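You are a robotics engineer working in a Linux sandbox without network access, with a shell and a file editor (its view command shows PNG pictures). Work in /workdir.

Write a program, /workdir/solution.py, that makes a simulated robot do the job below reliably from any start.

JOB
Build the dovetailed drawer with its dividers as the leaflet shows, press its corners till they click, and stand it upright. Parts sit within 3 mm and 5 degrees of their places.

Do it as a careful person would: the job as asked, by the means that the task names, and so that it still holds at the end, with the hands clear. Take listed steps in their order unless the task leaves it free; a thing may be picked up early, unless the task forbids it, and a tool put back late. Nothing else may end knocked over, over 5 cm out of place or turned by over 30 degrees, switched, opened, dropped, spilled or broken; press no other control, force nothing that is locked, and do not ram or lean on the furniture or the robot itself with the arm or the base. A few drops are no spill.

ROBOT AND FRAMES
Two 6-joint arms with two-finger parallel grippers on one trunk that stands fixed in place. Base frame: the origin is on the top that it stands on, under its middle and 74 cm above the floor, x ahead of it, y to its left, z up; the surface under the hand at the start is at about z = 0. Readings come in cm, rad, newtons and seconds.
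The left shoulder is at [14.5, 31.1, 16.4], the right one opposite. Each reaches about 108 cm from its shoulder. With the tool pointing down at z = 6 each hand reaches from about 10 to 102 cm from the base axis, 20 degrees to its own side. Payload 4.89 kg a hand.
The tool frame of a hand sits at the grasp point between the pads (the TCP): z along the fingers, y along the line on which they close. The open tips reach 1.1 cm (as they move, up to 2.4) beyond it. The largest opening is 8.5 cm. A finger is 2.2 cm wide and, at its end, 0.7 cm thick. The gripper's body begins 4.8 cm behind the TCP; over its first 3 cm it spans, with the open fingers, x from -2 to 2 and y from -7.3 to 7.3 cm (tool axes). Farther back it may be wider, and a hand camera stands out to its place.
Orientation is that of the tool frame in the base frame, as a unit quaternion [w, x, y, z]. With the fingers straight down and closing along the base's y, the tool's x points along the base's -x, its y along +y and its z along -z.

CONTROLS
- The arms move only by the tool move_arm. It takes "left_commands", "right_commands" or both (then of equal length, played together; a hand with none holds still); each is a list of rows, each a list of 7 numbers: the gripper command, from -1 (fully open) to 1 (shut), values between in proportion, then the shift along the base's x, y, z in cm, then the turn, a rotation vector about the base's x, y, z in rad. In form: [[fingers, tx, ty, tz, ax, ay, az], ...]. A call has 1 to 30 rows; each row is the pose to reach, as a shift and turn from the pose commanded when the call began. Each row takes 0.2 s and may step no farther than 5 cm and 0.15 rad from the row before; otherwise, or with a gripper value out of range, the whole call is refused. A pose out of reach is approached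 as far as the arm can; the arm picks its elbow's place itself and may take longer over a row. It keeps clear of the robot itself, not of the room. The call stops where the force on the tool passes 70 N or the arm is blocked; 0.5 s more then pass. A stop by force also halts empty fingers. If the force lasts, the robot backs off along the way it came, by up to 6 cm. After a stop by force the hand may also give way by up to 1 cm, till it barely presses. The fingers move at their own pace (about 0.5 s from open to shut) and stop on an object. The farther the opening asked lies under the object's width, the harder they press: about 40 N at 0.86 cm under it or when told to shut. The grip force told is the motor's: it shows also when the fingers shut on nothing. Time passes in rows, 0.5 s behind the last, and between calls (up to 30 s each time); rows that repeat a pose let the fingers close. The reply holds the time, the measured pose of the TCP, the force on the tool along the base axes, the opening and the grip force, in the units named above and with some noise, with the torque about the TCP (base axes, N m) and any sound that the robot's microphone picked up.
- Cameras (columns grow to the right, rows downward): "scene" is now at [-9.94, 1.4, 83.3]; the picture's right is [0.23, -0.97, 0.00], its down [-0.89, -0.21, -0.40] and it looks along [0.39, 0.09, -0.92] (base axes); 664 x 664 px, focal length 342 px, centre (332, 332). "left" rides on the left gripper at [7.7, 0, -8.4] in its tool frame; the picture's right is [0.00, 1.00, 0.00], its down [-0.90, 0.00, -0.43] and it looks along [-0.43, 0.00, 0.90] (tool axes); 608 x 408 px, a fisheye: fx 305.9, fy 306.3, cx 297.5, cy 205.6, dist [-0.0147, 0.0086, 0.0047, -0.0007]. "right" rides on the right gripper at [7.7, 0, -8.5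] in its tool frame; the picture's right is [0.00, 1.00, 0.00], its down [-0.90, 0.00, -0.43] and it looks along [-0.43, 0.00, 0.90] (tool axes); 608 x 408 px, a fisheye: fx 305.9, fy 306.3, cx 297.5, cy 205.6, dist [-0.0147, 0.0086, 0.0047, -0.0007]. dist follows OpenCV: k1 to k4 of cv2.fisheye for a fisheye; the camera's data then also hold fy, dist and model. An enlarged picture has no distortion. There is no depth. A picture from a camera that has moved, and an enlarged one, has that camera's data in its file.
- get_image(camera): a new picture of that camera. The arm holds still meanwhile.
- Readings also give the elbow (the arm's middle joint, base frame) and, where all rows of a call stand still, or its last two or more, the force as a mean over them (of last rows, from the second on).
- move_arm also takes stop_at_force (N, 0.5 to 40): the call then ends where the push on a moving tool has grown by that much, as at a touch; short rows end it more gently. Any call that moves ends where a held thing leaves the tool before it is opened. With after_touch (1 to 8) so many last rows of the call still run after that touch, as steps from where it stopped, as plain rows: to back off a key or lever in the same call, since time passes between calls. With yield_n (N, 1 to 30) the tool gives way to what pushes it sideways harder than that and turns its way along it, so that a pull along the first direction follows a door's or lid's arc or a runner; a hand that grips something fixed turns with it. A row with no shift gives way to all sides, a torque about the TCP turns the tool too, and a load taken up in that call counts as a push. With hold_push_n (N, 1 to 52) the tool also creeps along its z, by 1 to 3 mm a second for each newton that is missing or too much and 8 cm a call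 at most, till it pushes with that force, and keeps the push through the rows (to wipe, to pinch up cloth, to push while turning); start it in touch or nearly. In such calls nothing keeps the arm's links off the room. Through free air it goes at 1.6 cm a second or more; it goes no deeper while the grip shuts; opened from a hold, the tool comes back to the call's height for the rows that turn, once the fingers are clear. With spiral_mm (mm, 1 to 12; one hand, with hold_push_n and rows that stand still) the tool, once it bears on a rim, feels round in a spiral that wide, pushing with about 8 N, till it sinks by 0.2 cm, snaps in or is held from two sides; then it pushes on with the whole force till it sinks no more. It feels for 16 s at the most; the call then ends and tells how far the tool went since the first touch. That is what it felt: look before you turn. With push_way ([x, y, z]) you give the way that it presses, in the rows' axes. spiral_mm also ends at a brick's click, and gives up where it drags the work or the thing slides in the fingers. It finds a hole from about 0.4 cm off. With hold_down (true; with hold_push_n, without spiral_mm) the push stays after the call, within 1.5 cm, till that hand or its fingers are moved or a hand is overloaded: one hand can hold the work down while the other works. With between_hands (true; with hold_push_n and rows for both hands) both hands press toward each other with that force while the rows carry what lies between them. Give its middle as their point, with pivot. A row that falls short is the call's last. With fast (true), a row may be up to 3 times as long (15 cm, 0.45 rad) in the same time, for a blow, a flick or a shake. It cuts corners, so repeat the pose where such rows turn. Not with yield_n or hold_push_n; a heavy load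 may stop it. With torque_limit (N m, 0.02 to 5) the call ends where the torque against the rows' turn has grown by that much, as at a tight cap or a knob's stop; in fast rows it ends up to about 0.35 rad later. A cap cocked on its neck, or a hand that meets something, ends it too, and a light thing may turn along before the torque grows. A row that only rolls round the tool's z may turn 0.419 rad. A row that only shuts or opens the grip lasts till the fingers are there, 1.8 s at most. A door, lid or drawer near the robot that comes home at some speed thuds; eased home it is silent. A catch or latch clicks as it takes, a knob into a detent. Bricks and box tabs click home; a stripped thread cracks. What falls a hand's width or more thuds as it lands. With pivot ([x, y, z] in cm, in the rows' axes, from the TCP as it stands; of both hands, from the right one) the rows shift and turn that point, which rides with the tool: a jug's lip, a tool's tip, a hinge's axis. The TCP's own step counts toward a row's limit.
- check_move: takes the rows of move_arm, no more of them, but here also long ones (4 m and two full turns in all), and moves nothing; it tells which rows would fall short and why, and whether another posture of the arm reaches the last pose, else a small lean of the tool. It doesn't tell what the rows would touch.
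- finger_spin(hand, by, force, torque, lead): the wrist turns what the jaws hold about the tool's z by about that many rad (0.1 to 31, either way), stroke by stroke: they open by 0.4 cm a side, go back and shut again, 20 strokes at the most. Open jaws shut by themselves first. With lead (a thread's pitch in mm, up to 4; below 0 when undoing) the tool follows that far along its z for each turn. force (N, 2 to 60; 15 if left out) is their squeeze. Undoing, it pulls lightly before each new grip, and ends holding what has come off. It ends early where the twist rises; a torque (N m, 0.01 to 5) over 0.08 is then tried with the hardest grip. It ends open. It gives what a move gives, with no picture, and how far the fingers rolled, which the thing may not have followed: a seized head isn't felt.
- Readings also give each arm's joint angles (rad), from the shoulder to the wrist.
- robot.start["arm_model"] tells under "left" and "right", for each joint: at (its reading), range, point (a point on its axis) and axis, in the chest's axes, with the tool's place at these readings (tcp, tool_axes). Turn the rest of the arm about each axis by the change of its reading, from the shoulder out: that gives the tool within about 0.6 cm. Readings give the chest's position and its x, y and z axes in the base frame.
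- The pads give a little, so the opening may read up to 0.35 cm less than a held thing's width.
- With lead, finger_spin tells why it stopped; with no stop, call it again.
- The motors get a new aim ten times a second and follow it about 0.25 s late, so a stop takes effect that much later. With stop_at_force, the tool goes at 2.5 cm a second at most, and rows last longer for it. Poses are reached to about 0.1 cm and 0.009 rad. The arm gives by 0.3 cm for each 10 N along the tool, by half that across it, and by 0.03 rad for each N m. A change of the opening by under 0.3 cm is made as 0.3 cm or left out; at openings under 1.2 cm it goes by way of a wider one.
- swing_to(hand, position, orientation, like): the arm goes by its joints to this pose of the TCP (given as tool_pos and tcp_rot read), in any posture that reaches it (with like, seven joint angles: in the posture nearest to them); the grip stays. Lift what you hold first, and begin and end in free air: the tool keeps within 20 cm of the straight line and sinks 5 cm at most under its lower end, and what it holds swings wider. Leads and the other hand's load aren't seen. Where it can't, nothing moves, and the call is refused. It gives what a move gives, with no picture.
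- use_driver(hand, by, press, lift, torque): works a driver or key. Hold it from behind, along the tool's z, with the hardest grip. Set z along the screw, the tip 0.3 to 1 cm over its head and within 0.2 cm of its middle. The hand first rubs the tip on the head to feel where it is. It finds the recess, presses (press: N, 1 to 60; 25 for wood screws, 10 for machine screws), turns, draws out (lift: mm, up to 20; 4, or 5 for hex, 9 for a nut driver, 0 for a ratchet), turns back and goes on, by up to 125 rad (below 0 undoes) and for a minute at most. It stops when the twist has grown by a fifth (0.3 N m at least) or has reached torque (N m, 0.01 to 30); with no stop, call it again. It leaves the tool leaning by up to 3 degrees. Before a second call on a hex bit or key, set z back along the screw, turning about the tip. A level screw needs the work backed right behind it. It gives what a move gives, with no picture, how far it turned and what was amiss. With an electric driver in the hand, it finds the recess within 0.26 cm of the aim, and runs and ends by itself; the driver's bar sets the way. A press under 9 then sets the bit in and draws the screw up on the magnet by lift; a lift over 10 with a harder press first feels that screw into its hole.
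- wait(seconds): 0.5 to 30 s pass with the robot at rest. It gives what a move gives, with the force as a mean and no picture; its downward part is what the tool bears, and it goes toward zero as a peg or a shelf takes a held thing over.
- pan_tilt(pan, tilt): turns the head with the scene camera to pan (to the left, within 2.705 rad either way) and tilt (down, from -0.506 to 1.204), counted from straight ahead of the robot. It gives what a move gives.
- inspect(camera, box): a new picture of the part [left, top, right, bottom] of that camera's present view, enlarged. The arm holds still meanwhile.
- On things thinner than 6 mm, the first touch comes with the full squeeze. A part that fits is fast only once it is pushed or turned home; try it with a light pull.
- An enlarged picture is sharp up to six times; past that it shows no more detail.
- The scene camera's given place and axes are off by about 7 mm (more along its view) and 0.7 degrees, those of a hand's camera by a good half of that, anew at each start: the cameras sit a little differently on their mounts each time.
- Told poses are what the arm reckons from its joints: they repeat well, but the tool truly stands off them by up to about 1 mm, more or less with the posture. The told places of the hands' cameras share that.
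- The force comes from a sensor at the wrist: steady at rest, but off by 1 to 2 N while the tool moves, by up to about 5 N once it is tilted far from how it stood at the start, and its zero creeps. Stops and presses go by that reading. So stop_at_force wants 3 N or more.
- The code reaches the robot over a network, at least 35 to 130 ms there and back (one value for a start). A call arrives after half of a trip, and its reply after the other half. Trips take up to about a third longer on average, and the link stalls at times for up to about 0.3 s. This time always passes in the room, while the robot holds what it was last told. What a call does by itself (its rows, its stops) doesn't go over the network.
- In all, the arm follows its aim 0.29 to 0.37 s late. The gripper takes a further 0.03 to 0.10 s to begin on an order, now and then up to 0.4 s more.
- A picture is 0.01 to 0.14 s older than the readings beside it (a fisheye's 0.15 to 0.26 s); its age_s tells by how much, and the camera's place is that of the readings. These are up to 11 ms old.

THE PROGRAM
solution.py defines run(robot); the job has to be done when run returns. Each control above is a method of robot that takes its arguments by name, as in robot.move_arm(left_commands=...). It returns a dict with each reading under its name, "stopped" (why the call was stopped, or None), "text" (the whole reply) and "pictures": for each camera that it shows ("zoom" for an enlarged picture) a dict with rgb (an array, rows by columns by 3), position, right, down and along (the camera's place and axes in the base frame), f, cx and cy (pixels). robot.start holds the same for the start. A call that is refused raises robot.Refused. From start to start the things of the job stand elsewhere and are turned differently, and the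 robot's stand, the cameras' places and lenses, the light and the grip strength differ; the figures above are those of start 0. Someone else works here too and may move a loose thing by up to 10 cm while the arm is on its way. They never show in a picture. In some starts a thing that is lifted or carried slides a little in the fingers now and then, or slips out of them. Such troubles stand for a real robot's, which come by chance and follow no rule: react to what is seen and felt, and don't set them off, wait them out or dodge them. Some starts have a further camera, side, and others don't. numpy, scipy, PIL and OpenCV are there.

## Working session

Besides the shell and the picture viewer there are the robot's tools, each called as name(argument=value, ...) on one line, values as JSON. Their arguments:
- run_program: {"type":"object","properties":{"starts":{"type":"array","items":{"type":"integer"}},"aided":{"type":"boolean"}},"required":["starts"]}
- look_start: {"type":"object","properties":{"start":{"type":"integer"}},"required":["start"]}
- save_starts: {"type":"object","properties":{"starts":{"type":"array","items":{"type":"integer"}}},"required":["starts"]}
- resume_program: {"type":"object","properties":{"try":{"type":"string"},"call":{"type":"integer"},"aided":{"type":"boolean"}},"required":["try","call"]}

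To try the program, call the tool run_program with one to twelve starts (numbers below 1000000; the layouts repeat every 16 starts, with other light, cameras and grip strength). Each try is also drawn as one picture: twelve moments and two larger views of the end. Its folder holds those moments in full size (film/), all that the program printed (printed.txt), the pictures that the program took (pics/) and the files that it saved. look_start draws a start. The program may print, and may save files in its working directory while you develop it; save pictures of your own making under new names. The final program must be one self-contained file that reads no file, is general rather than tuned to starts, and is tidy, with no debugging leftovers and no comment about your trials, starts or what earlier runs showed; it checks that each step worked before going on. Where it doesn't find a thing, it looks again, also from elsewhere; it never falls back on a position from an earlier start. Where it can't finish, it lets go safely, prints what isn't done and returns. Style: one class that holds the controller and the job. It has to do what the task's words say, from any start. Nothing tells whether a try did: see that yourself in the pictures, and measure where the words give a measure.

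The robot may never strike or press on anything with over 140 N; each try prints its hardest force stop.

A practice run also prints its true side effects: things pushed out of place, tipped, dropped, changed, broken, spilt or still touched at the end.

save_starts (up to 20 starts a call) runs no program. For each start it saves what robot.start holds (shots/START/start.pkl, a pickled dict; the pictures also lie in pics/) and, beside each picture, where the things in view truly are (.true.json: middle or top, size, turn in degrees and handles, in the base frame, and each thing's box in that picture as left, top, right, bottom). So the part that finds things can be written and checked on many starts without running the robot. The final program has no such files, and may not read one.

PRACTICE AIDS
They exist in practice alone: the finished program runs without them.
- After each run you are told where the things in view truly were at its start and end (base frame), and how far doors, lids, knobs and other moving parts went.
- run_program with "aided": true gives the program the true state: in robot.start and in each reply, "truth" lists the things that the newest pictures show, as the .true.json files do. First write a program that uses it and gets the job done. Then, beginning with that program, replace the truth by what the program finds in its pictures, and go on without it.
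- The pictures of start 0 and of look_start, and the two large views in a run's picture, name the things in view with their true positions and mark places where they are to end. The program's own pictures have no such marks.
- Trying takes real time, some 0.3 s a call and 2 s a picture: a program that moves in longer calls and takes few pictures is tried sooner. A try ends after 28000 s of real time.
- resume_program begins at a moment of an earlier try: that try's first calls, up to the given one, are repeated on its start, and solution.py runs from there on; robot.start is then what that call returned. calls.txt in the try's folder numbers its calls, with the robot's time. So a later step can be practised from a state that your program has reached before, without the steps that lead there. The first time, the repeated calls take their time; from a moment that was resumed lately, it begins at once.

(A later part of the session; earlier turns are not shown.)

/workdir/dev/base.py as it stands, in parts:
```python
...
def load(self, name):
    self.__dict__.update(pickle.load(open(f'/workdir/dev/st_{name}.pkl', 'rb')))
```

```bash
cd /workdir && cat src/d_robot.py src/e_seeing.py
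```

```text
# ---------------------------------------------------------------- the robot at work


class Trouble(Exception):
    """A step did not go as it should."""


class DrawerBuilder:
    def __init__(self, robot):
        self.robot, self.now = robot, robot.start
        self.arms = {hand: make_arm(robot.start, hand) for hand in HANDS}
        self.aim = {hand: self.tool(hand) for hand in HANDS}
        self.jaw = {hand: -1.0 for hand in HANDS}
        self.held = {hand: None for hand in HANDS}
        self.cameras = {hand: Record(lens=robot.start["pictures"][hand], pose=SAME, told=SAME,
                                     eye=inverse(self.tool(hand)) @ camera_pose(robot.start["pictures"][hand]),
                                     doubt=[0.4, 0.4, 0.7] + [0.007] * 3) for hand in HANDS}
        self.parts = make_parts()
        self.drawer = self.parts["left side"]
        self.members = [(self.drawer.shape, SAME)]
        self.unseen = Record(shape=bulk([block((5, 120), (-120, 120), (-1, 20)), block((50, 120), (-120, 120), (0, 28))]),
                             pose=SAME)
        self.mat, self.site, self.clicks = None, None, 0
        self.dice = np.random.default_rng(0)

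    # ------------------------------------------------------------ moving

    def tool(self, hand):
        w, x, y, z = self.now[hand + "_tcp_rot"]
        return pose(self.now[hand + "_tool_pos"], Rotation.from_quat([x, y, z, w]).as_matrix())

    def opening(self, hand):
        return self.now[hand + "_gripper_width"]

    def force(self, hand):
        return np.array(self.now.get(hand + "_mean force", self.now[hand + "_force"]))

    def read(self, reply):
        """Takes in a reply: the readings, clicks, and whether a held part is still there."""
        self.now = reply
        self.clicks += str(reply.get("heard")).count("snap")
        for hand, part in self.held.items():
            if part:
                part.pose = self.tool(hand) @ part.grip
                if "left the tool" in str(reply["stopped"]) or self.opening(hand) < part.width / 2:
                    self.held[hand], part.lost = None, True
                    raise Trouble(f"the {part.name} slipped out of the fingers")

    def play(self, hand, path, guard=None):
        """Runs the tool through the poses; True if a touch of `guard` newtons ended that early."""
        options = {"stop_at_force": guard} if guard else {}
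        for k in range(0, len(path), 28):
            stretch = path[k:k + 28]
            rows = [[self.jaw[hand]] + difference(self.aim[hand], tool).tolist() for tool in stretch]
            self.read(self.robot.move_arm(**{hand + "_commands": rows}, **options))
            miss = difference(stretch[-1], self.tool(hand))
            give = 0.05 * np.linalg.norm(self.force(hand))
            short = np.linalg.norm(miss[:3]) > 0.4 + give or np.linalg.norm(miss[3:]) > 0.03 + 0.1 * give
            stopped = self.now["stopped"]
            self.aim[hand] = self.tool(hand) if stopped or short else stretch[-1]
            if guard and stopped:
                return True
            if stopped or short:
                raise Trouble(f"the {hand} arm did not get through ({stopped or 'out of reach'})")
        return False

    def move(self, hand, goal, pace=1.0, guard=None):
        return self.play(hand, between(self.aim[hand], goal, pace) + [goal] * 2, guard)

    def fingers(self, hand, opening):
        command = float(np.clip(1 - opening / 4.25, -1, 1))
        if command != self.jaw[hand]:
            self.jaw[hand] = command
            self.play(hand, [self.aim[hand]])

    def things(self, *apart):
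        return [part for part in self.parts.values() if not part.lost and all(part is not other for other in apart)]

    def sections(self, hand, tool):
        """The balls that fill an arm, by its sections."""
        return vars(arm_balls(self.arms[hand], joints_for(self.arms[hand], tool), self.opening(hand)))

    def arm_body(self, hand, tool):
        """An arm as an obstacle, with the distance that the robot keeps from itself."""
        return Record(balls=np.vstack([balls + [0, 0, 0, 2 if name == "camera" else 4]
                                       for name, balls in self.sections(hand, tool).items()]))

    def obstacles(self, hand):
        """All that stands in this hand's way, the other arm included."""
        return [self.arm_body(OTHER[hand], self.aim[OTHER[hand]]), self.unseen] + self.things(self.held[hand])

    def room(self, hand, tool, bodies, opening, load=None, handled=(), deft=1):
        """The least gap between the arm, with its tool at this pose, and itself or the bodies.
        The fingers may touch those that are handled, and their gap to the others counts `deft` times."""
        arm = self.arms[hand]
        joints = joints_for(arm, tool)
        if joints is None or (abs(joints - arm.limits.mean(1)) > np.ptp(arm.limits, axis=1) / 2 - 0.06).any():
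            return -np.inf
        mine = arm_balls(arm, joints, opening)
        stiff = np.vstack([mine.wrist + [0, 0, 0, 1], mine.camera, mine.palm])
        outer, trunk = np.vstack([mine.fingers, stiff]), np.vstack([mine.root, POLE])
        if (outer[:, 2] - outer[:, 3]).min() < -0.1 or abs(np.cos(joints[4])) > 0.83 or joints[2] < 0.25:
            return -np.inf
        gaps = [gap(np.vstack([mine.wrist, mine.palm, mine.fingers]), trunk).min() - 4,
                gap(mine.camera, np.vstack([trunk, mine.forearm])).min() - 2.2]
        if load is not None:
            points = apply(tool @ load.grip, load.shape.points[::6])
            outer = np.vstack([outer, np.c_[points, np.zeros(len(points))]])
            gaps += [points[:, 2].min(), gap(outer, trunk).min()]
        outer = np.vstack([outer, mine.forearm])
        weights = np.where(np.arange(len(outer)) < len(mine.fingers), deft, 1)
        return min(gaps + [(clearance(outer, body) * weights).min() for body in bodies]
                   + [clearance(stiff, body).min() for body in handled])

    def route(self, hand, goal, tries=400):
        """Poses that lead to the goal by the joints: detours grow from both ends till they meet."""
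        arm, bodies = self.arms[hand], self.obstacles(hand)

        def room(tool):
            return min(self.room(hand, tool, bodies, self.opening(hand), self.held[hand]), tool[2, 3] - 2.4)

        def wanted(tool):
            return min(2.5, *(spare + 0.15 * np.linalg.norm(tool[:3, 3] - place) for place, spare in ends))

        def free(start, end):
            path = swing(arm, start, end)
            return all(room(tool) >= wanted(tool) for offset in (2, 0, 3, 1) for tool in path[offset::4])

        ends = [(tool[:3, 3], room(tool) - 0.3) for tool in (self.aim[hand], goal)]
        if ends[1][1] < -0.3:
            return None
        trees = [[[joints_for(arm, tool)]] for tool in (self.aim[hand], goal)]
        for attempt in range(tries):
            mine, others = trees[attempt % 2], trees[1 - attempt % 2]
            branch = mine[self.dice.integers(len(mine))]
            if attempt:
                step = self.dice.normal([0, 0, 8, 0, 0, 0], [5, 5, 5, 0.15, 0.15, 0.15]) * self.dice.uniform(0.3, 1.5)
                joints = joints_for(arm, moved(posture(arm, branch[-1])[0], step))
                if joints is None or not free(branch[-1], joints):
                    continue
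                branch = branch + [joints]
                mine.append(branch)
            partner = max(others, key=lambda other: posture(arm, other[-1])[0][2, 3] * self.dice.random())
            if free(branch[-1], partner[-1]):
                stops, path = (partner + branch[::-1]) if attempt % 2 else (branch + partner[::-1]), []
                while len(stops) > 1:
                    last = next(k for k in range(len(stops) - 1, 0, -1) if k == 1 or free(stops[0], stops[k]))
                    path += swing(arm, stops[0], stops[last])
                    stops = stops[last:]
                return path + [goal] * 2
        return None

    def travel(self, hand, goal):
        path = self.route(hand, goal)
        if path is None:
            raise Trouble(f"there is no free way for the {hand} arm")
        self.play(hand, path)

    def parking(self, hand):
        return tool_pose((34, self.arms[hand].side * 60, 35), self.arms[hand].side * 30)

    def park(self, hand):
        if np.linalg.norm(difference(self.aim[hand], self.parking(hand))) > 0.5:
            self.travel(hand, self.parking(hand))
    # ------------------------------------------------------------ seeing

    def screens(self, hand, tool):
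        """What of the robot may come before this hand's camera, with its tool at this pose."""
        other = OTHER[hand]
        mine, theirs = self.sections(hand, tool), self.sections(other, self.tool(other))
        links = [arm[name] for arm in (mine, theirs) for name in ("root", "forearm", "wrist")] + [theirs["camera"]]
        return [Record(balls=np.vstack(links)), Record(shape=gripper(round(self.opening(hand), 1)), pose=tool),
                Record(shape=gripper(round(self.opening(other), 1)), pose=self.tool(other))]

    def view(self, hand, points, margin=10):
        """An enlarged picture of the points by a hand's camera."""
        camera = self.cameras[hand]
        lens, size = camera.lens, np.array(camera.lens["rgb"].shape[1::-1])
        local = apply(inverse(self.tool(hand) @ camera.eye @ camera.pose), points)
        radius = np.hypot(local[:, 0], local[:, 1])
        angle = np.arctan2(radius, local[:, 2])
        bent = angle * np.polyval(list(lens["dist"][::-1]) + [1], angle ** 2) / np.maximum(radius, 1e-9)
        pixels = np.clip(local[:, :2] * bent[:, None] * lens["f"] + [lens["cx"], lens["cy"]], 0, size)
        middle, half = (pixels.max(0) + pixels.min(0)) / 2, np.clip(np.ptp(pixels, axis=0) / 2 + margin, 50, 240)
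        box = np.clip([middle - half, middle + half], 0, size).astype(int).ravel().tolist()
        view = make_view(self.robot.inspect(camera=hand, box=box)["pictures"]["zoom"], camera, 0.01)
        view.screens = self.screens(hand, self.tool(hand))
        return view

    def vantage(self, hand, spots, sights, ranges, watched=(), sweeps=()):
        """Takes the hand to where its camera sees the spots from near one of the directions `sights`, past all
        but the watched things and clear of the other arm's poses `sweeps`; False if there is no such place."""
        middle, arm = spots.mean(0), self.arms[hand]
        self.fingers(hand, 8.5)
        bodies = self.obstacles(hand) + [self.arm_body(OTHER[hand], tool) for tool in sweeps]
        mount, present = inverse(self.cameras[hand].eye), joints_for(arm, self.aim[hand])
        rolls, options, choices = [spin(Z, roll) @ spin(X, -9) for roll in range(0, 360, 45)], [], []
        for azimuth, elevation in itertools.product(range(0, 360, 15), (10, 20, 32, 45, 58, 70, 82)):
            axes = spin(Z, azimuth) @ spin(Y, 90 + elevation)
            angle = np.arccos(np.clip(max(sights @ -axes[:3, 2]), -1, 1))
            for far, roll in itertools.product(ranges if angle < 0.7 else (), rolls):
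                eye = pose(middle - far * axes[:3, 2]) @ axes @ roll
                joints, local = joints_for(arm, eye @ mount), apply(inverse(eye), spots)
                if joints is not None and (abs(local[:, :2]) < local[:, 2:] * [1.0, 0.65]).all():
                    options.append((angle + far / 50 + 0.06 * abs(joints - present).max(), eye))
        for cost, eye in sorted(options, key=lambda option: option[0]):
            tool = eye @ mount
            if len(choices) < 80 and tool[2, 3] > 6 and self.room(hand, tool, bodies, 8.5) > 2:
                screens = self.screens(hand, tool) + self.things(*watched)
                choices.append((cost + 2 * np.any([hidden(body, spots, eye[:3, 3]) for body in screens], 0).mean(), tool))
        for _, tool in sorted(choices, key=lambda choice: choice[0])[:8]:
            path = self.route(hand, tool, 80)
            if path:
                self.play(hand, path)
                return True
        return False

    def overview(self, place):
        """A view from above of the table around a place, by the nearer free hand; none if neither gets there."""
        place = np.r_[place[:2], 0]
        for hand in sorted(HANDS, key=lambda hand: np.linalg.norm(self.arms[hand].base - place)):
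            if not self.held[hand]:
                self.park(OTHER[hand])
                if self.vantage(hand, place + block((-11, 0, 11), (-11, 0, 11), [0]), Z[None], (46, 50), self.things()):
                    return [self.view(hand, place + block((-20, 20), (-20, 20), [0]), 0)]
        return []

    def inside_mat(self, points):
        """How far the points lie inside the mat's outline."""
        return -(self.mat[:, :2] @ np.atleast_2d(points)[:, :2].T + self.mat[:, 2:]).max(0)

    def grounded(self, body):
        """The lift that sets a body on the mat or on the bare table."""
        return shift(z=0.2 * (self.inside_mat(centre(body))[0] > 0) - apply(body.pose, body.shape.points)[:, 2].min())

    def group(self, part):
        """The part with all that shares a holder with it."""
        return [other for other in self.parts.values() if other is part or part.stand and other.stand == part.stand]

    def locate(self, part, views):
        """Moves a part and its group to where the views show them best; True if that is sure."""
        group = self.group(part)
        whole, known, best, found = together(group), self.things(*group), 0, SAME
        for place, view in candidates(views, whole, known):
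            guess = Record(shape=whole.shape, pose=place)
            far = max(np.linalg.norm(centre(guess) - view.pose[:3, 3]) / 45, 1)
            search([view], guess, lattice((E[0], 0.6 * far, 0.2), (E[1], 0.6 * far, 0.2), (E[5], 0.06, 0.02)), blur=0.25)
            probes = [Record(shape=body.shape, pose=guess.pose @ body.pose, doubt=[0.5 * far] * 3 + [0.02] * 3)
                      for body in group]
            fit([view], probes, known, far * np.array([0.5, 0.3, 0.2, 0.15]))
            merit = np.mean([probe.share * framed(view, apply(probe.pose, probe.shape.points)).mean() for probe in probes])
            if merit > best:
                best, found = merit, self.grounded(guess) @ guess.pose
        for body in group:
            body.pose, body.merit, body.lost = found @ body.pose, best, best < min(body.sure for body in group)
        return not part.lost

    def find(self, part, views=()):
        """Looks for a part in the views, then from above where it seems to be, then from other places."""
        if views and self.locate(part, views):
            return
        guess = centre(part)
        places = sorted(block((26, 48), range(-48, 73, 24), [0]), key=lambda place: np.linalg.norm(place - guess))
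        if not any(self.locate(part, self.overview(place)) for place in [guess] + places):
            raise Trouble(f"the {part.name} is nowhere to be seen")

    def survey(self):
        """Finds the mat by the head camera, and all the things around it by the hands' cameras."""
        for hand in HANDS:
            self.move(hand, shift(z=max(0, 36 - self.aim[hand][2, 3])) @ self.aim[hand], 2.5)
        for hand in HANDS:
            self.park(hand)
        for pan in (0.0, 0.4, -0.4, None):
            scene = make_view(self.robot.get_image(camera="scene")["pictures"]["scene"], Record(pose=SAME), 0.01)
            outline = green_sheet(scene)
            if outline is not None:
                break
            if pan is None:
                raise Trouble("the mat is nowhere to be seen")
            self.read(self.robot.pan_tilt(pan=pan, tilt=1.15))
        middle = np.r_[(outline.min(0) + outline.max(0)) / 2, 0]
        box = project(scene, middle + block((16, 50), (-40, 40), (0, 28)))
        box = np.clip([box.min(0), box.max(0)], 0, scene.mask.shape[::-1]).astype(int).ravel().tolist()
        behind = make_view(self.robot.inspect(camera="scene", box=box)["pictures"]["zoom"], scene.mount, 0.01)
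        views = self.overview(middle + 50 * Y) + self.overview(middle + 25 * Y)
        for view in self.overview(middle):
            views.append(view)
            outline = next(sheet for sheet in (green_sheet(view), outline) if sheet is not None)
        self.mat = ConvexHull(outline).equations
        views += self.overview(middle + (-6, -30, 0)) + self.overview(middle + (17, -32, 0))
        leaflet = self.parts["leaflet"]
        self.find(leaflet, [behind])
        behind.stance.doubt = stance_doubt(1)
        refit(views + [behind], leaflet, (), (1.8, 1.2, 0.7, 0.4), 2)
        for name in ("left side", "back", "rack", "right side", "front", "holder"):
            self.find(self.parts[name], views)
        front, back = self.parts["front"], self.parts["back"]
        if front.pose[:3, 1] @ back.pose[:3, 1] < 0:
            # Face down, the front shows no groove; the two walls lie the same way round.
            front.pose = slid(front, centre(front), 180)
        self.unseen = Record(shape=bulk([block((10, 80), (-120, 120), (0, 28))]), pose=shift(x=centre(leaflet)[0]))

    def calibrate(self, hand):
        """Finds how the camera truly sits on the hand, from several views of the left side."""
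        side, camera, views = self.drawer, self.cameras[hand], []
        if side.lost:
            self.find(side)
        self.park(OTHER[hand])
        self.fingers(hand, 8.5)
        before = side.pose
        for dx, dy, yaw in ((0, 0, -80), (0, 0, 80), (0, 0, 0), (-4, 10, 0), (2, -10, 0), (4, 6, -50), (4, -6, 50)):
            path = len(views) < 5 and self.route(hand, tool_pose(centre(side) + (dx, dy, 21.5), yaw), 80)
            if path:
                self.play(hand, path)
                view, probe = self.view(hand, corners(side), 25), Record(shape=side.shape, pose=side.pose)
                search([view], probe, lattice((E[0], 2, 0.25), (E[1], 2, 0.25), (E[2], 1, 0.5), (E[5], 0.06, 0.02)), blur=0.3)
                view.stance.pose, view.stance.doubt = side.pose @ inverse(probe.pose) @ view.stance.pose, stance_doubt(0.02)
                views.append(view)
        refit(views, side, (), (0.35, 0.25, 0.15, 0.1, 0.06), 2, mounts=[camera])
        if len(views) < 3 or side.share < side.sure:
            side.pose, side.lost, camera.pose = before, True, SAME
            raise Trouble(f"the {hand} camera could not be calibrated")

    def spot(self, hand, part, wide=True):
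        """Pins a resting part down by one picture from where the hand is; it is lost if it is not about there."""
        group, along = self.group(part), lengthwise(part)
        before, whole = [body.pose for body in group], together(group)
        view = self.view(hand, corners(whole if wide else part), 30)
        ways = np.r_[along, 0, 0, 0], np.r_[np.cross(Z, along), 0, 0, 0], E[5]
        if wide:
            search([view], whole, lattice(*zip(ways, (9, 1.8, 0.09), (0.3, 0.3, 0.03))), self.things(*group), 0.3)
            for body in group:
                body.pose = whole.pose @ body.pose
        search([view], part, lattice(*zip(ways, (1.2, 0.5, 0.03), (0.1, 0.1, 0.01))), self.things(), 0.12)
        refit([view], part, self.things(), (0.25, 0.15, 0.1, 0.06))
        if part.share < 0.75 * part.sure or part.seen < 30:
            for body, place in zip(group, before):
                body.pose, body.lost = place, True
            raise Trouble(f"the {part.name} is not where it was")

    def look(self, hand, part, watched, close):
        """Measures how the held part lies to the drawer, and so how it has slid in the fingers."""
        drawer, views = self.drawer, []
        height = self.misfit(part)[:, 2].mean()
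        keys = apply(shift(z=height) @ drawer.pose @ part.seat, part.keys)
        cubes = [key + block(*[(-3, 3) if close else (-5, 5)] * 3) for key in keys]
        for side, spread in ((hand, 0.02), (OTHER[hand], 0.12))[:1 + watched]:
            mine = [self.view(side, points, 5) for points in (cubes if close else [np.vstack(cubes)])]
            for view in mine:
                view.stance = mine[0].stance
                view.stance.doubt = stance_doubt(spread)
            views += mine
        before, results = drawer.pose, []
        if not close:
            search(views, drawer, lattice((E[0], 1.2, 0.15), (E[1], 1.2, 0.15), (E[5], 0.06, 0.015)), self.things(), 0.2)
        refit(views, drawer, self.things(), (0.3, 0.2, 0.12), 0.3)
        x, y, z = self.tool(hand)[:3, :3].T
        slides = np.r_[x, 0, 0, 0], np.r_[z, 0, 0, 0], np.r_[np.cross(y, centre(part) - self.tool(hand)[:3, 3]), y]
        starts = [(part.pose, drawer.pose)]
        search(views, part, lattice(*zip(slides, (2, 2, 0.3), (0.2, 0.2, 0.02))), [drawer], 0.25)
        search(views, part, lattice(*zip(slides, (0.3, 0.3, 0.03), (0.06, 0.06, 0.006))), [drawer], 0.08)
        part.doubt = [0.3, 0.08, 0.3, 0.008, 0.04, 0.008]
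        for part.pose, drawer.pose in starts + [(part.pose, drawer.pose)]:
            part.told = part.pose
            fit(views, [part, drawer], self.things())
            results.append((part.share, part.pose, drawer.pose))
        _, part.pose, drawer.pose = max(results, key=lambda result: result[0])
        part.told = part.pose
        fit(views, [part, drawer], self.things(), (0.07, 0.05))
        if drawer.share < 0.4:
            drawer.pose, drawer.lost = before, True
        if drawer.lost or part.share < 0.35:
            part.pose = self.tool(hand) @ part.grip
            raise Trouble(f"the {'drawer' if drawer.lost else part.name} is not where it should be")
        part.grip = inverse(self.tool(hand)) @ part.pose
```

```bash
cd /workdir && cat src/f_handling.py src/g_job.py
```

```text
    # ------------------------------------------------------------ handling

    def plan(self, part, base, others, leans=(0, 15, 30, 45), offsets=(0, 1.5, 3, 5), chance=0.0):
        """The best hand, grip and seat for bringing a part into a drawer that has the pose `base`."""
        along, options = lengthwise(part), []
        point = np.r_[centre(part)[:2], apply(part.pose, part.shape.points)[:, 2].max() - part.bite]
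        for way, lean, offset in itertools.product((along, -along), plus_minus(leans), plus_minus(offsets)):
            grasp = pinch(point + offset * way, heading(way), lean, part.width)
            grip = inverse(grasp) @ part.pose
            for hand, seat in itertools.product(HANDS, part.seats):
                tools = grasp, base @ seat @ inverse(grip)
                cost = 0.15 * abs(offset) + chance * self.dice.random() + sum(
                    2 * (1 + tool[2, 2]) + np.linalg.norm(tool[:2, 3] - self.arms[hand].base[:2]) / 100 for tool in tools)
                if tools[1][2, 2] < -0.5:
                    options.append((cost + 0.05 * np.linalg.norm(difference(*tools)[3:]), hand, grip, seat, tools))
        best = Record(value=-np.inf, spare=-np.inf)
        parked = {hand: [self.arm_body(OTHER[hand], self.parking(OTHER[hand])), self.unseen] for hand in HANDS}
        for cost, hand, grip, seat, (grasp, place) in sorted(options, key=lambda option: option[0]):
            spare, itself = 2.0, [Record(shape=part.shape, pose=part.pose)]
            for tool in (grasp, place, shift(z=10) @ grasp, shift(z=part.ready + 3) @ place):
                if spare > 0.2 and spare - cost > best.value:
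                    spare = min(spare, self.room(hand, tool, parked[hand] + others, part.opening, handled=itself, deft=3))
                itself = []
            if spare > 0.2 and spare - cost > best.value:
                best = Record(value=spare - cost, spare=spare, hand=hand, grip=grip, seat=seat)
        return best

    def fetch(self, part, base):
        """Picks a part up, unless it is in a hand already, and tells which hand has it."""
        for hand in HANDS:
            if self.held[hand] is part:
                return hand
        if part.lost:
            self.find(part)
        plan = self.plan(part, base, self.things(part), chance=0.2 * part.tries)
        part.tries += 1
        if plan.spare < 0:
            raise Trouble(f"there is no room to take the {part.name}")
        hand, before = plan.hand, centre(part)

        def grasp(height):
            return shift(z=height) @ part.pose @ inverse(plan.grip)

        self.park(OTHER[hand])
        self.fingers(hand, part.opening)
        self.travel(hand, grasp(10))
        self.spot(hand, part)
        if np.linalg.norm(centre(part) - before) > 3:
            raise Trouble(f"the {part.name} has been moved")
        self.move(hand, grasp(part.bite + 2))
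        self.spot(hand, part, wide=False)
        self.move(hand, grasp(0), 0.4, guard=6)
        if self.tool(hand)[2, 3] > grasp(0.35)[2, 3]:
            raise Trouble(f"the fingers did not get round the {part.name}")
        self.fingers(hand, 0)
        if not part.width / 2 < self.opening(hand) < part.width + 0.3:
            self.fingers(hand, part.opening)
            raise Trouble(f"the fingers did not get hold of the {part.name}")
        part.grip, part.seat, part.origin = squeezed(inverse(self.tool(hand)) @ part.pose, part.shape), plan.seat, part.pose
        self.held[hand] = part
        self.move(hand, shift(z=6) @ self.aim[hand], 0.7)
        part.stand = None
        return hand

    def release(self, hand, opening):
        self.held[hand] = None
        self.move(hand, self.tool(hand), 0.3)
        self.fingers(hand, opening)
        self.move(hand, self.aim[hand] @ shift(z=-6))

    def misfit(self, part, height=0.0):
        """How far a part's key points are from their places, or from this height above them."""
        return apply(part.pose, part.keys) - apply(shift(z=height) @ self.drawer.pose @ part.seat, part.keys)

    def come_down(self, hand, goal):
        """Reaches the goal with every joint coming from the same side, so that their friction tells alike."""
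        arm = self.arms[hand]
        joints, above = (joints_for(arm, tool) for tool in (goal, shift(z=1) @ goal))
        if joints is None or above is None:
            raise Trouble(f"the {hand} arm is at the end of its reach")
        start = posture(arm, above + np.where(above < joints - 0.002, -1, 1) * [0.005, 0, 0, 0.008, 0.012, 0.016])[0]
        self.play(hand, between(self.aim[hand], start, 0.7) + [start] + between(start, goal, 0.3) + [goal] * 2)

    def align(self, hand, part, watched):
        """Brings the held part right over its seat, till a close look agrees."""
        for close in (False, True, True, True, True):
            self.look(hand, part, watched, close)
            settled = close and abs(self.misfit(part, part.ready)).max() < 0.3
            for _ in range(5):
                error = abs(self.misfit(part, part.ready))
                if (error <= (0.04, 0.04, 0.15)).all():
                    break
                step = difference(part.pose, shift(z=part.ready) @ self.drawer.pose @ part.seat, part.shape.middle)
                goal = moved(part.pose, step * (1 if error.max() > 0.15 else 0.7), part.shape.middle)
                self.come_down(hand, goal @ inverse(part.pose) @ self.aim[hand])
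            if settled:
                return
        raise Trouble(f"the {part.name} does not come into line")

    def sink(self, hand, part):
        """Lowers the held part into its seat; where it catches, it feels round in a small circle."""
        catches = 0
        while catches < 3:
            height, top = self.misfit(part)[:, 2].mean(), self.aim[hand]
            mouth, home = shift(z=-min(1.2, height)) @ top, shift(z=-height - 0.3) @ top
            self.play(hand, between(top, mouth, 0.12) + between(mouth, home, 0.25), guard=4 + catches)
            left = self.misfit(part)[:, 2].mean()
            if left < 0.28:
                return
            catches = catches + 1 if left > height - 0.6 else 0
            here, radius = shift(z=-0.1) @ self.aim[hand], 0.07 + 0.04 * catches
            self.play(hand, [spin(Z, 45 * k, here[:3, 3]) @ shift(x=radius) @ spin(Z, -45 * k, here[:3, 3]) @ here
                             for k in range(12)] + [here])
        raise Trouble(f"the {part.name} does not go in")

    def press(self, hand, force, clicks=np.inf):
        """Pushes straight down in small steps, till the force or this count of clicks is reached."""
        rest = self.force(hand)
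        for _ in range(16):
            push = self.force(hand) - rest
            if push[2] > force or self.clicks >= clicks:
                return
            self.move(hand, shift(0.012 * push[0], 0.012 * push[1], -0.2) @ self.aim[hand], 0.1)
    # ------------------------------------------------------------ the job

    def tipping(self, standing, others):
        """How well the drawer can be laid on its underside from this pose, held by its back, and by which hand."""
        floor = np.c_[apply(standing, FOOTPRINT), np.zeros(len(FOOTPRINT))]
        spare = min([2.0, self.inside_mat(apply(standing, (0, -WIDTH / 2, 0)))[0] - 5, gap(floor, POLE).min() - 4]
                    + [clearance(floor, body).min() - 1 for body in others])
        tools = [standing @ TIPPING_GRASP @ shift(z=-8)] + [standing @ spin(X, angle) @ TIPPING_GRASP for angle in (0, 45, 90)]
        tools.append(tools[-1] @ shift(z=-6))
        rooms = {hand: min(self.room(hand, tool, others + [self.unseen], 3.5) for tool in tools) if spare > -1 else spare
                 for hand in HANDS}
        hand = max(HANDS, key=lambda hand: min(rooms[hand], 2) - np.linalg.norm(self.arms[hand].base - tools[2][:3, 3]) / 100)
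        return min(spare, rooms[hand]), hand

    def choose_site(self):
        """The pose on the mat for the left side that leaves the most room to build the drawer and tip it over."""
        side, back, front = self.drawer, self.parts["back"], self.parts["front"]
        frame, rest = union([(side.shape, SAME), (back.shape, SAME)]), self.things(side, back, front)
        middle = min(block(range(10, 60), range(-40, 41), [0]), key=lambda place: -self.inside_mat(place)[0])
        level, sites = Record(shape=side.shape, pose=shift(z=0.2)), [(-0.2, side.pose)]
        for yaw, dx, dy in itertools.product(range(-70, 71, 10), range(-8, 9, 2), range(-10, 11, 2)):
            site = slid(level, middle + (dx, dy, 0.7), yaw)
            sites.append((0.003 * abs(yaw) + 0.03 * np.linalg.norm(apply(site, (0, -WIDTH / 2, 0)) - middle), site))
        best, self.site = -np.inf, None
        for cost, site in sorted(sites, key=lambda option: option[0]):
            spare = 2.0 if self.inside_mat(apply(site, side.shape.box)).min() > 0.5 else -np.inf
            for test in (lambda: self.tipping(site, rest)[0],
                         lambda: self.plan(front, site, rest + [Record(shape=frame, pose=site)], [45], [0]).spare,
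                         lambda: self.plan(back, site, rest + [front, Record(shape=side.shape, pose=site)], [45], [0]).spare):
                if spare - cost > best:
                    spare = min(spare, test())
            if spare - cost > best:
                best, self.site = spare - cost, site
        if self.site is None:
            raise Trouble("there is no room on the mat to build the drawer")

    def lay_side(self):
        side = self.drawer
        if side.lost:
            self.find(side)
        if self.site is None:
            self.choose_site()
        if self.site is not side.pose:
            hand = self.fetch(side, self.site)
            self.travel(hand, shift(z=3.5) @ self.site @ inverse(side.grip))
            self.move(hand, shift(z=-0.3) @ self.site @ inverse(side.grip), 0.3, guard=5)
            self.release(hand, 8.5)
            side.pose = self.site
            self.spot(hand, side)
            if abs(apply(side.pose, side.shape.box) - apply(self.site, side.shape.box)).max() > 2:
                raise Trouble("the left side is not where it was laid")

    def fit_in(self, name):
        """Brings a part over its seat while the other hand watches, and pushes it home."""
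        part, drawer, clicks = self.parts[name], self.drawer, self.clicks
        if drawer.lost:
            self.find(drawer)
        hand = self.fetch(part, drawer.pose)
        seated = drawer.pose @ part.seat
        ready, tool = shift(z=part.ready) @ seated, seated @ inverse(part.grip)
        self.travel(hand, shift(z=part.ready + 3) @ tool)
        watched = self.vantage(OTHER[hand], apply(ready, part.keys), part.sights @ ready[:3, :3].T, (19, 23, 28, 34),
                               [part, drawer], [tool, shift(z=part.ready / 2) @ tool, tool @ shift(z=-6)])
        self.align(hand, part, watched)
        self.sink(hand, part)
        self.press(hand, *((50, clicks + 1) if name in ("back", "front") else (8,)))
        if self.clicks == clicks:
            self.move(hand, self.tool(hand), 0.3)
            self.look(hand, part, watched, False)
            if abs(self.misfit(part)).max() > 0.3:
                raise Trouble(f"the {name} does not sit in its place")
        self.members.append((self.parts.pop(name).shape, part.seat))
        drawer.name, drawer.shape, drawer.sure = "drawer", union(self.members), 0.5
        self.release(hand, part.opening + 0.5 * (part.width > 1))

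    def press_corners(self):
        """Presses each end of the right side, and through its wall the corner below, till all four have clicked."""
        drawer = self.drawer
        if drawer.lost:
            self.find(drawer)
        for force, x in itertools.product((50, 60), (8.2, -8.2)):
            if self.clicks >= 4:
                return
            options = [(hand, pinch((x, HEIGHT / 2, WIDTH), yaw, 0, 0)) for hand in HANDS for yaw in (0, 180, 90, -90)]
            hand, tool = max(options, key=lambda option: min(
                3, self.room(option[0], drawer.pose @ option[1], self.things(drawer), 0, handled=[drawer]))
                - np.linalg.norm(difference(self.aim[option[0]], drawer.pose @ option[1]) * [1, 1, 1, 9, 9, 9]) / 100)
            self.park(OTHER[hand])
            self.travel(hand, shift(z=7) @ drawer.pose @ tool)
            self.spot(hand, drawer)
            self.fingers(hand, 0)
            self.move(hand, shift(z=0.8) @ drawer.pose @ tool)
            if not self.move(hand, shift(z=-0.7) @ drawer.pose @ tool, 0.15, guard=5):
                raise Trouble("the fingers missed the corner")
            self.press(hand, force, 4)
            self.move(hand, shift(z=5) @ drawer.pose @ tool, 0.5)
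            self.fingers(hand, 8.5)

    def stand_upright(self):
        """Takes the drawer by its back and tips it over its lower edge, after carrying it clear if need be."""
        drawer = self.drawer
        if drawer.lost:
            self.find(drawer)
        if drawer.pose[2, 1] > 0.9:
            return
        others = self.things(drawer)
        offset = max(block(range(-12, 13, 3), range(-12, 13, 3), [0]), key=lambda offset: min(
            self.tipping(pose(offset) @ drawer.pose, others)[0], 0.5) - 0.02 * np.linalg.norm(offset))
        spare, hand = self.tipping(pose(offset) @ drawer.pose, others)
        if spare < -0.5:
            raise Trouble("there is no room to tip the drawer over")
        self.park(OTHER[hand])
        self.fingers(hand, 3.5)
        self.travel(hand, drawer.pose @ TIPPING_GRASP @ shift(z=-8))
        self.spot(hand, drawer)
        self.move(hand, drawer.pose @ TIPPING_GRASP @ shift(z=-4))
        if self.move(hand, drawer.pose @ TIPPING_GRASP, 0.4, guard=6):
            raise Trouble("the fingers did not get round the back")
        self.fingers(hand, 0)
        if abs(self.opening(hand) - BACK.thick) > 0.35:
            self.fingers(hand, 3.5)
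            raise Trouble("the fingers did not get hold of the back")
        drawer.grip, drawer.width, drawer.origin = inverse(self.tool(hand)) @ drawer.pose, BACK.thick, drawer.pose
        self.held[hand] = drawer
        standing, lift, angle = pose(offset) @ drawer.pose, 0.1, 0
        if offset.any():
            self.move(hand, shift(z=1.2) @ self.aim[hand], 0.3)
            self.move(hand, pose(offset) @ self.aim[hand], 0.5, guard=15)
            self.move(hand, standing @ inverse(drawer.grip), 0.2, guard=8)
        while angle < 90:
            goal = shift(z=lift) @ standing @ spin(X, angle + 15) @ inverse(drawer.grip)
            if not self.move(hand, goal, 0.8, guard=12):
                angle += 15
            elif lift < 0.8:
                lift += 0.15
            else:
                raise Trouble("the drawer does not tip over")
        self.move(hand, shift(z=-lift - 0.1) @ self.aim[hand], 0.1, guard=6)
        self.release(hand, 3.5)
        drawer.pose = standing @ spin(X, 90)
        self.check_drawer()

    def check_drawer(self):
        """Sees from above that the drawer, with all that is in it so far, stands as it should."""
        if not self.locate(self.drawer, self.overview(centre(self.drawer))):
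            raise Trouble("the drawer does not stand as it should")

    def recover(self):
        """Backs the hands away from the work; a held part stays in the hand."""
        for hand, part in self.held.items():
            self.aim[hand] = self.tool(hand)
            if part is self.drawer and len(self.members) > 1:
                self.release(hand, 3.5)
                part.lost = True
            elif part:
                lowest = apply(part.pose, part.shape.points)[:, 2].min()
                top = apply(self.drawer.pose, self.drawer.shape.points)[:, 2].max() if part is not self.drawer else 0
                self.move(hand, shift(z=np.clip(min(top, part.ready + 20) + 3 - lowest, 0, part.ready + 3)) @ self.aim[hand], 0.5, guard=20)
            elif self.aim[hand][2, 3] < 25 and self.room(hand, self.aim[hand] @ shift(z=-6), [], 8.5) > 0:
                self.move(hand, self.aim[hand] @ shift(z=-6), 0.5, guard=15)

    def let_go(self):
        """Sets down what is still held where it came from, and takes the hands away."""
        for hand, part in self.held.items():
            if part:
                self.park(OTHER[hand])
                self.travel(hand, shift(z=6) @ part.origin @ inverse(part.grip))
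                self.move(hand, shift(z=-0.3) @ part.origin @ inverse(part.grip), 0.3, guard=5)
                self.release(hand, part.opening)
        for hand in sorted(HANDS, key=lambda hand: -self.aim[hand][2, 3]):
            self.park(hand)

    def persist(self, step, *arguments):
        """Tries a step till it works; False if it does not."""
        for attempt in range(6):
            try:
                if attempt:
                    self.recover()
                step(*arguments)
                return True
            except (Trouble, self.robot.Refused) as trouble:
                print(f"{self.now['clock']:.0f} s: {trouble}")
        return False

    def build(self):
        steps = [("find the parts", self.survey)]
        steps += [(f"calibrate the {hand} camera", self.calibrate, hand) for hand in HANDS[::-1]]
        steps += [("lay the left side on the mat", self.lay_side)]
        steps += [(f"fit the {name}", self.fit_in, name) for name in ("back", "front", "bottom", "right side")]
        steps += [("press the corners", self.press_corners), ("stand the drawer upright", self.stand_upright)]
        steps += [(f"fit the {name}", self.fit_in, name) for name in self.parts if "divider" in name]
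        steps += [("check the drawer", self.check_drawer)]
        while steps and self.persist(*steps[0][1:]):
            steps.pop(0)
        undone = [step[0] for step in steps] + ["make all four corners click"] * (self.clicks < 4)
        undone += ["take the hands away"] * (not self.persist(self.let_go))
        print("Not done: " + "; ".join(undone) if undone else "The drawer is built and stands upright.")


def run(robot):
    DrawerBuilder(robot).build()
```

```bash
cd /workdir && cat dev/lab.py dev/truths.py dev/mont.py && ls runs | tail -30 && ls runs/038_start0 | head -30 && ls shots/0 shots/0/pics && python3 -c "
import json
print(json.dumps(json.load(open('shots/0/pics/000_scene.true.json')))[:3000])"
```

```text
import sys,glob,pickle,json
sys.path.insert(0,'/workdir/dev')
import numpy as np, cv2
from PIL import Image
from final import *
np.set_printoptions(precision=2,suppress=True,linewidth=170)
def survey(n):
    return pickle.load(open(glob.glob(f'/workdir/runs/03[89]_start{n}/survey.pkl')[0],'rb'))
def tile(ims,cols,out='/workdir/pics/m.png',size=None):
    if size: ims=[cv2.resize(i,(size,int(size*i.shape[0]/i.shape[1])),interpolation=cv2.INTER_AREA) for i in ims]
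    h=max(i.shape[0] for i in ims);w=max(i.shape[1] for i in ims);rows=(len(ims)+cols-1)//cols
    M=np.zeros((rows*h,cols*w,3),np.uint8)
    for k,i in enumerate(ims): M[(k//cols)*h:(k//cols)*h+i.shape[0],(k%cols)*w:(k%cols)*w+i.shape[1]]=i
    Image.fromarray(M).save(out)
def overlay(view,bodies,scenery=(),k=1,gain=None):
    gain=gain or float(np.clip(110/view.image.mean(),1,2.5))
    im=np.clip(view.image*gain,0,255).astype(np.uint8)
    if k!=1: im=cv2.resize(im,None,fx=k,fy=k,interpolation=cv2.INTER_CUBIC)
    cols=[(0,255,255),(255,0,255),(255,255,0),(0,255,0),(80,120,255),(255,80,80)]
    for i,b in enumerate(bodies):
        e=visible_edges(view,b,list(bodies)+list(scenery))
        for p,n,r in zip(e.pixels,e.normals,e.reach):
            t=np.array([-n[1],n[0]])*r*0.45
            a,c=((p-t+.5)*k-.5)*16,((p+t+.5)*k-.5)*16
            cv2.line(im,tuple(a.astype(int).tolist()),tuple(c.astype(int).tolist()),cols[i%6],1,cv2.LINE_AA,4)
    return im
import json,glob
MATS={0:(30.5,11.7),1:(32.5,0),2:(32,10.5),3:(30.6,.8),4:(31.4,9.4),5:(26,-4.2),6:(32.2,0),7:(32.1,0),8:(26.9,-9.8),9:(33.1,10.1),10:(30.5,18.8),11:(33,9.5),12:(33.6,-9.8),13:(31.8,0),14:(30,19.6),15:(32,.4)}
def things(n):
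    out=[]
    for f in sorted(glob.glob(f'/workdir/shots/{n}/pics/*.true.json')):
        for t in json.load(open(f))['things']:
            if not any(t['name']==u['name'] and t['centre']==u['centre'] for u in out): out.append(t)
    return out
import sys
from PIL import Image
def mont(files,out,cols=2,size=None):
    ims=[Image.open(f).convert('RGB') for f in files]
    if size: ims=[i.resize((size,int(size*i.height/i.width))) for i in ims]
    w=max(i.width for i in ims);h=max(i.height for i in ims)
    rows=(len(ims)+cols-1)//cols
    M=Image.new('RGB',(w*cols,h*rows))
    for k,i in enumerate(ims): M.paste(i,((k%cols)*w,(k//cols)*h))
    M.save(out)
if __name__=='__main__':
    mont(sys.argv[3:],'/workdir/pics/m.png',int(sys.argv[1]),int(sys.argv[2]) or None)
024_start0
025_start0
026_start0
027_start0
028_start0
029_start0
030_start0
031_start0
032_start0
033_start0
034_start0
035_start0
036_start0
037_start0
038_start0
038_start1
038_start2
038_start3
038_start4
038_start5
038_start6
038_start7
039_start10
039_start11
039_start12
039_start13
039_start14
039_start15
039_start8
039_start9
calls.txt
film
film.png
pics
printed.txt
solution.py
survey.pkl
shots/0:
pics
start.pkl

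shots/0/pics:
000_left.json
000_left.png
000_left.true.json
000_right.json
000_right.png
000_right.true.json
000_scene.json
000_scene.png
000_scene.true.json
{"time_s": 0.0, "things": [{"name": "left drawer side", "centre": [31.9, 9.3, 0.7], "size": [21.0, 5.6, 1.0], "yaw": 156.0, "tilt": 0, "foot_top_z": [0.2, 1.2], "box": [301, 282, 359, 347]}, {"name": "drawer bottom", "centre": [45.2, -27.3, 9.9], "size": [19.3, 17.7, 0.4], "yaw": 101.0, "tilt": 91, "foot_top_z": [1.0, 18.7], "box": [436, 258, 539, 300]}, {"name": "long divider", "centre": [21.2, -14.1, 2.9], "size": [19.3, 0.6, 3.8], "yaw": 13.0, "tilt": 0, "foot_top_z": [1.0, 4.8], "box": [408, 328, 421, 407]}, {"name": "short divider", "centre": [22.8, -21.5, 2.9], "size": [16.8, 0.6, 3.8], "yaw": 13.0, "tilt": 0, "foot_top_z": [1.0, 4.8], "box": [437, 332, 453, 402]}, {"name": "long divider", "centre": [22.0, -17.8, 2.9], "size": [19.3, 0.6, 3.8], "yaw": 13.0, "tilt": 0, "foot_top_z": [1.0, 4.8], "box": [422, 328, 437, 407]}, {"name": "short divider", "centre": [23.7, -25.2, 2.9], "size": [16.8, 0.6, 3.8], "yaw": 13.0, "tilt": 0, "foot_top_z": [1.0, 4.8], "box": [451, 332, 469, 402]}, {"name": "drawer front", "centre": [30.4, 31.5, 1.5], "size": [3.0, 5.6, 18.9], "yaw": -86.0, "tilt": 90, "foot_top_z": [0.0, 3.0], "box": [239, 271, 272, 334]}, {"name": "drawer back", "centre": [29.2, 40.9, 0.5], "size": [1.0, 5.6, 18.9], "yaw": -84.0, "tilt": 90, "foot_top_z": [0.0, 1.0], "box": [210, 269, 235, 296]}, {"name": "right drawer side", "centre": [25.7, 57.0, 0.5], "size": [21.0, 5.6, 1.0], "yaw": 140.0, "tilt": 0, "foot_top_z": [0.0, 1.0], "box": [117, 295, 159, 325]}, {"name": "drawer leaflet", "centre": [62.9, 20.1, 13.3], "size": [42.0, 19.3, 26.5], "yaw": -76.0, "tilt": 0, "foot_top_z": [0.0, 26.5], "box": [231, 128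, 393, 247]}, {"name": "bottom holder", "centre": [45.0, -27.3, 1.7], "size": [8.0, 14.0, 3.4], "yaw": 11.0, "tilt": 0, "foot_top_z": [0.0, 3.4], "box": [444, 295, 500, 314]}, {"name": "carpenter pencil", "centre": [70.0, 52.0, 0.4], "size": [15.0, 1.3, 0.8], "yaw": 75.0, "tilt": 0, "foot_top_z": [0.0, 0.8], "box": [205, 175, 241, 193]}, {"name": "board holder", "centre": [22.4, -19.6, 1.4], "size": [16.0, 14.0, 2.8], "yaw": -77.0, "tilt": 0, "foot_top_z": [0.0, 2.8], "box": [400, 342, 473, 397]}]}
```

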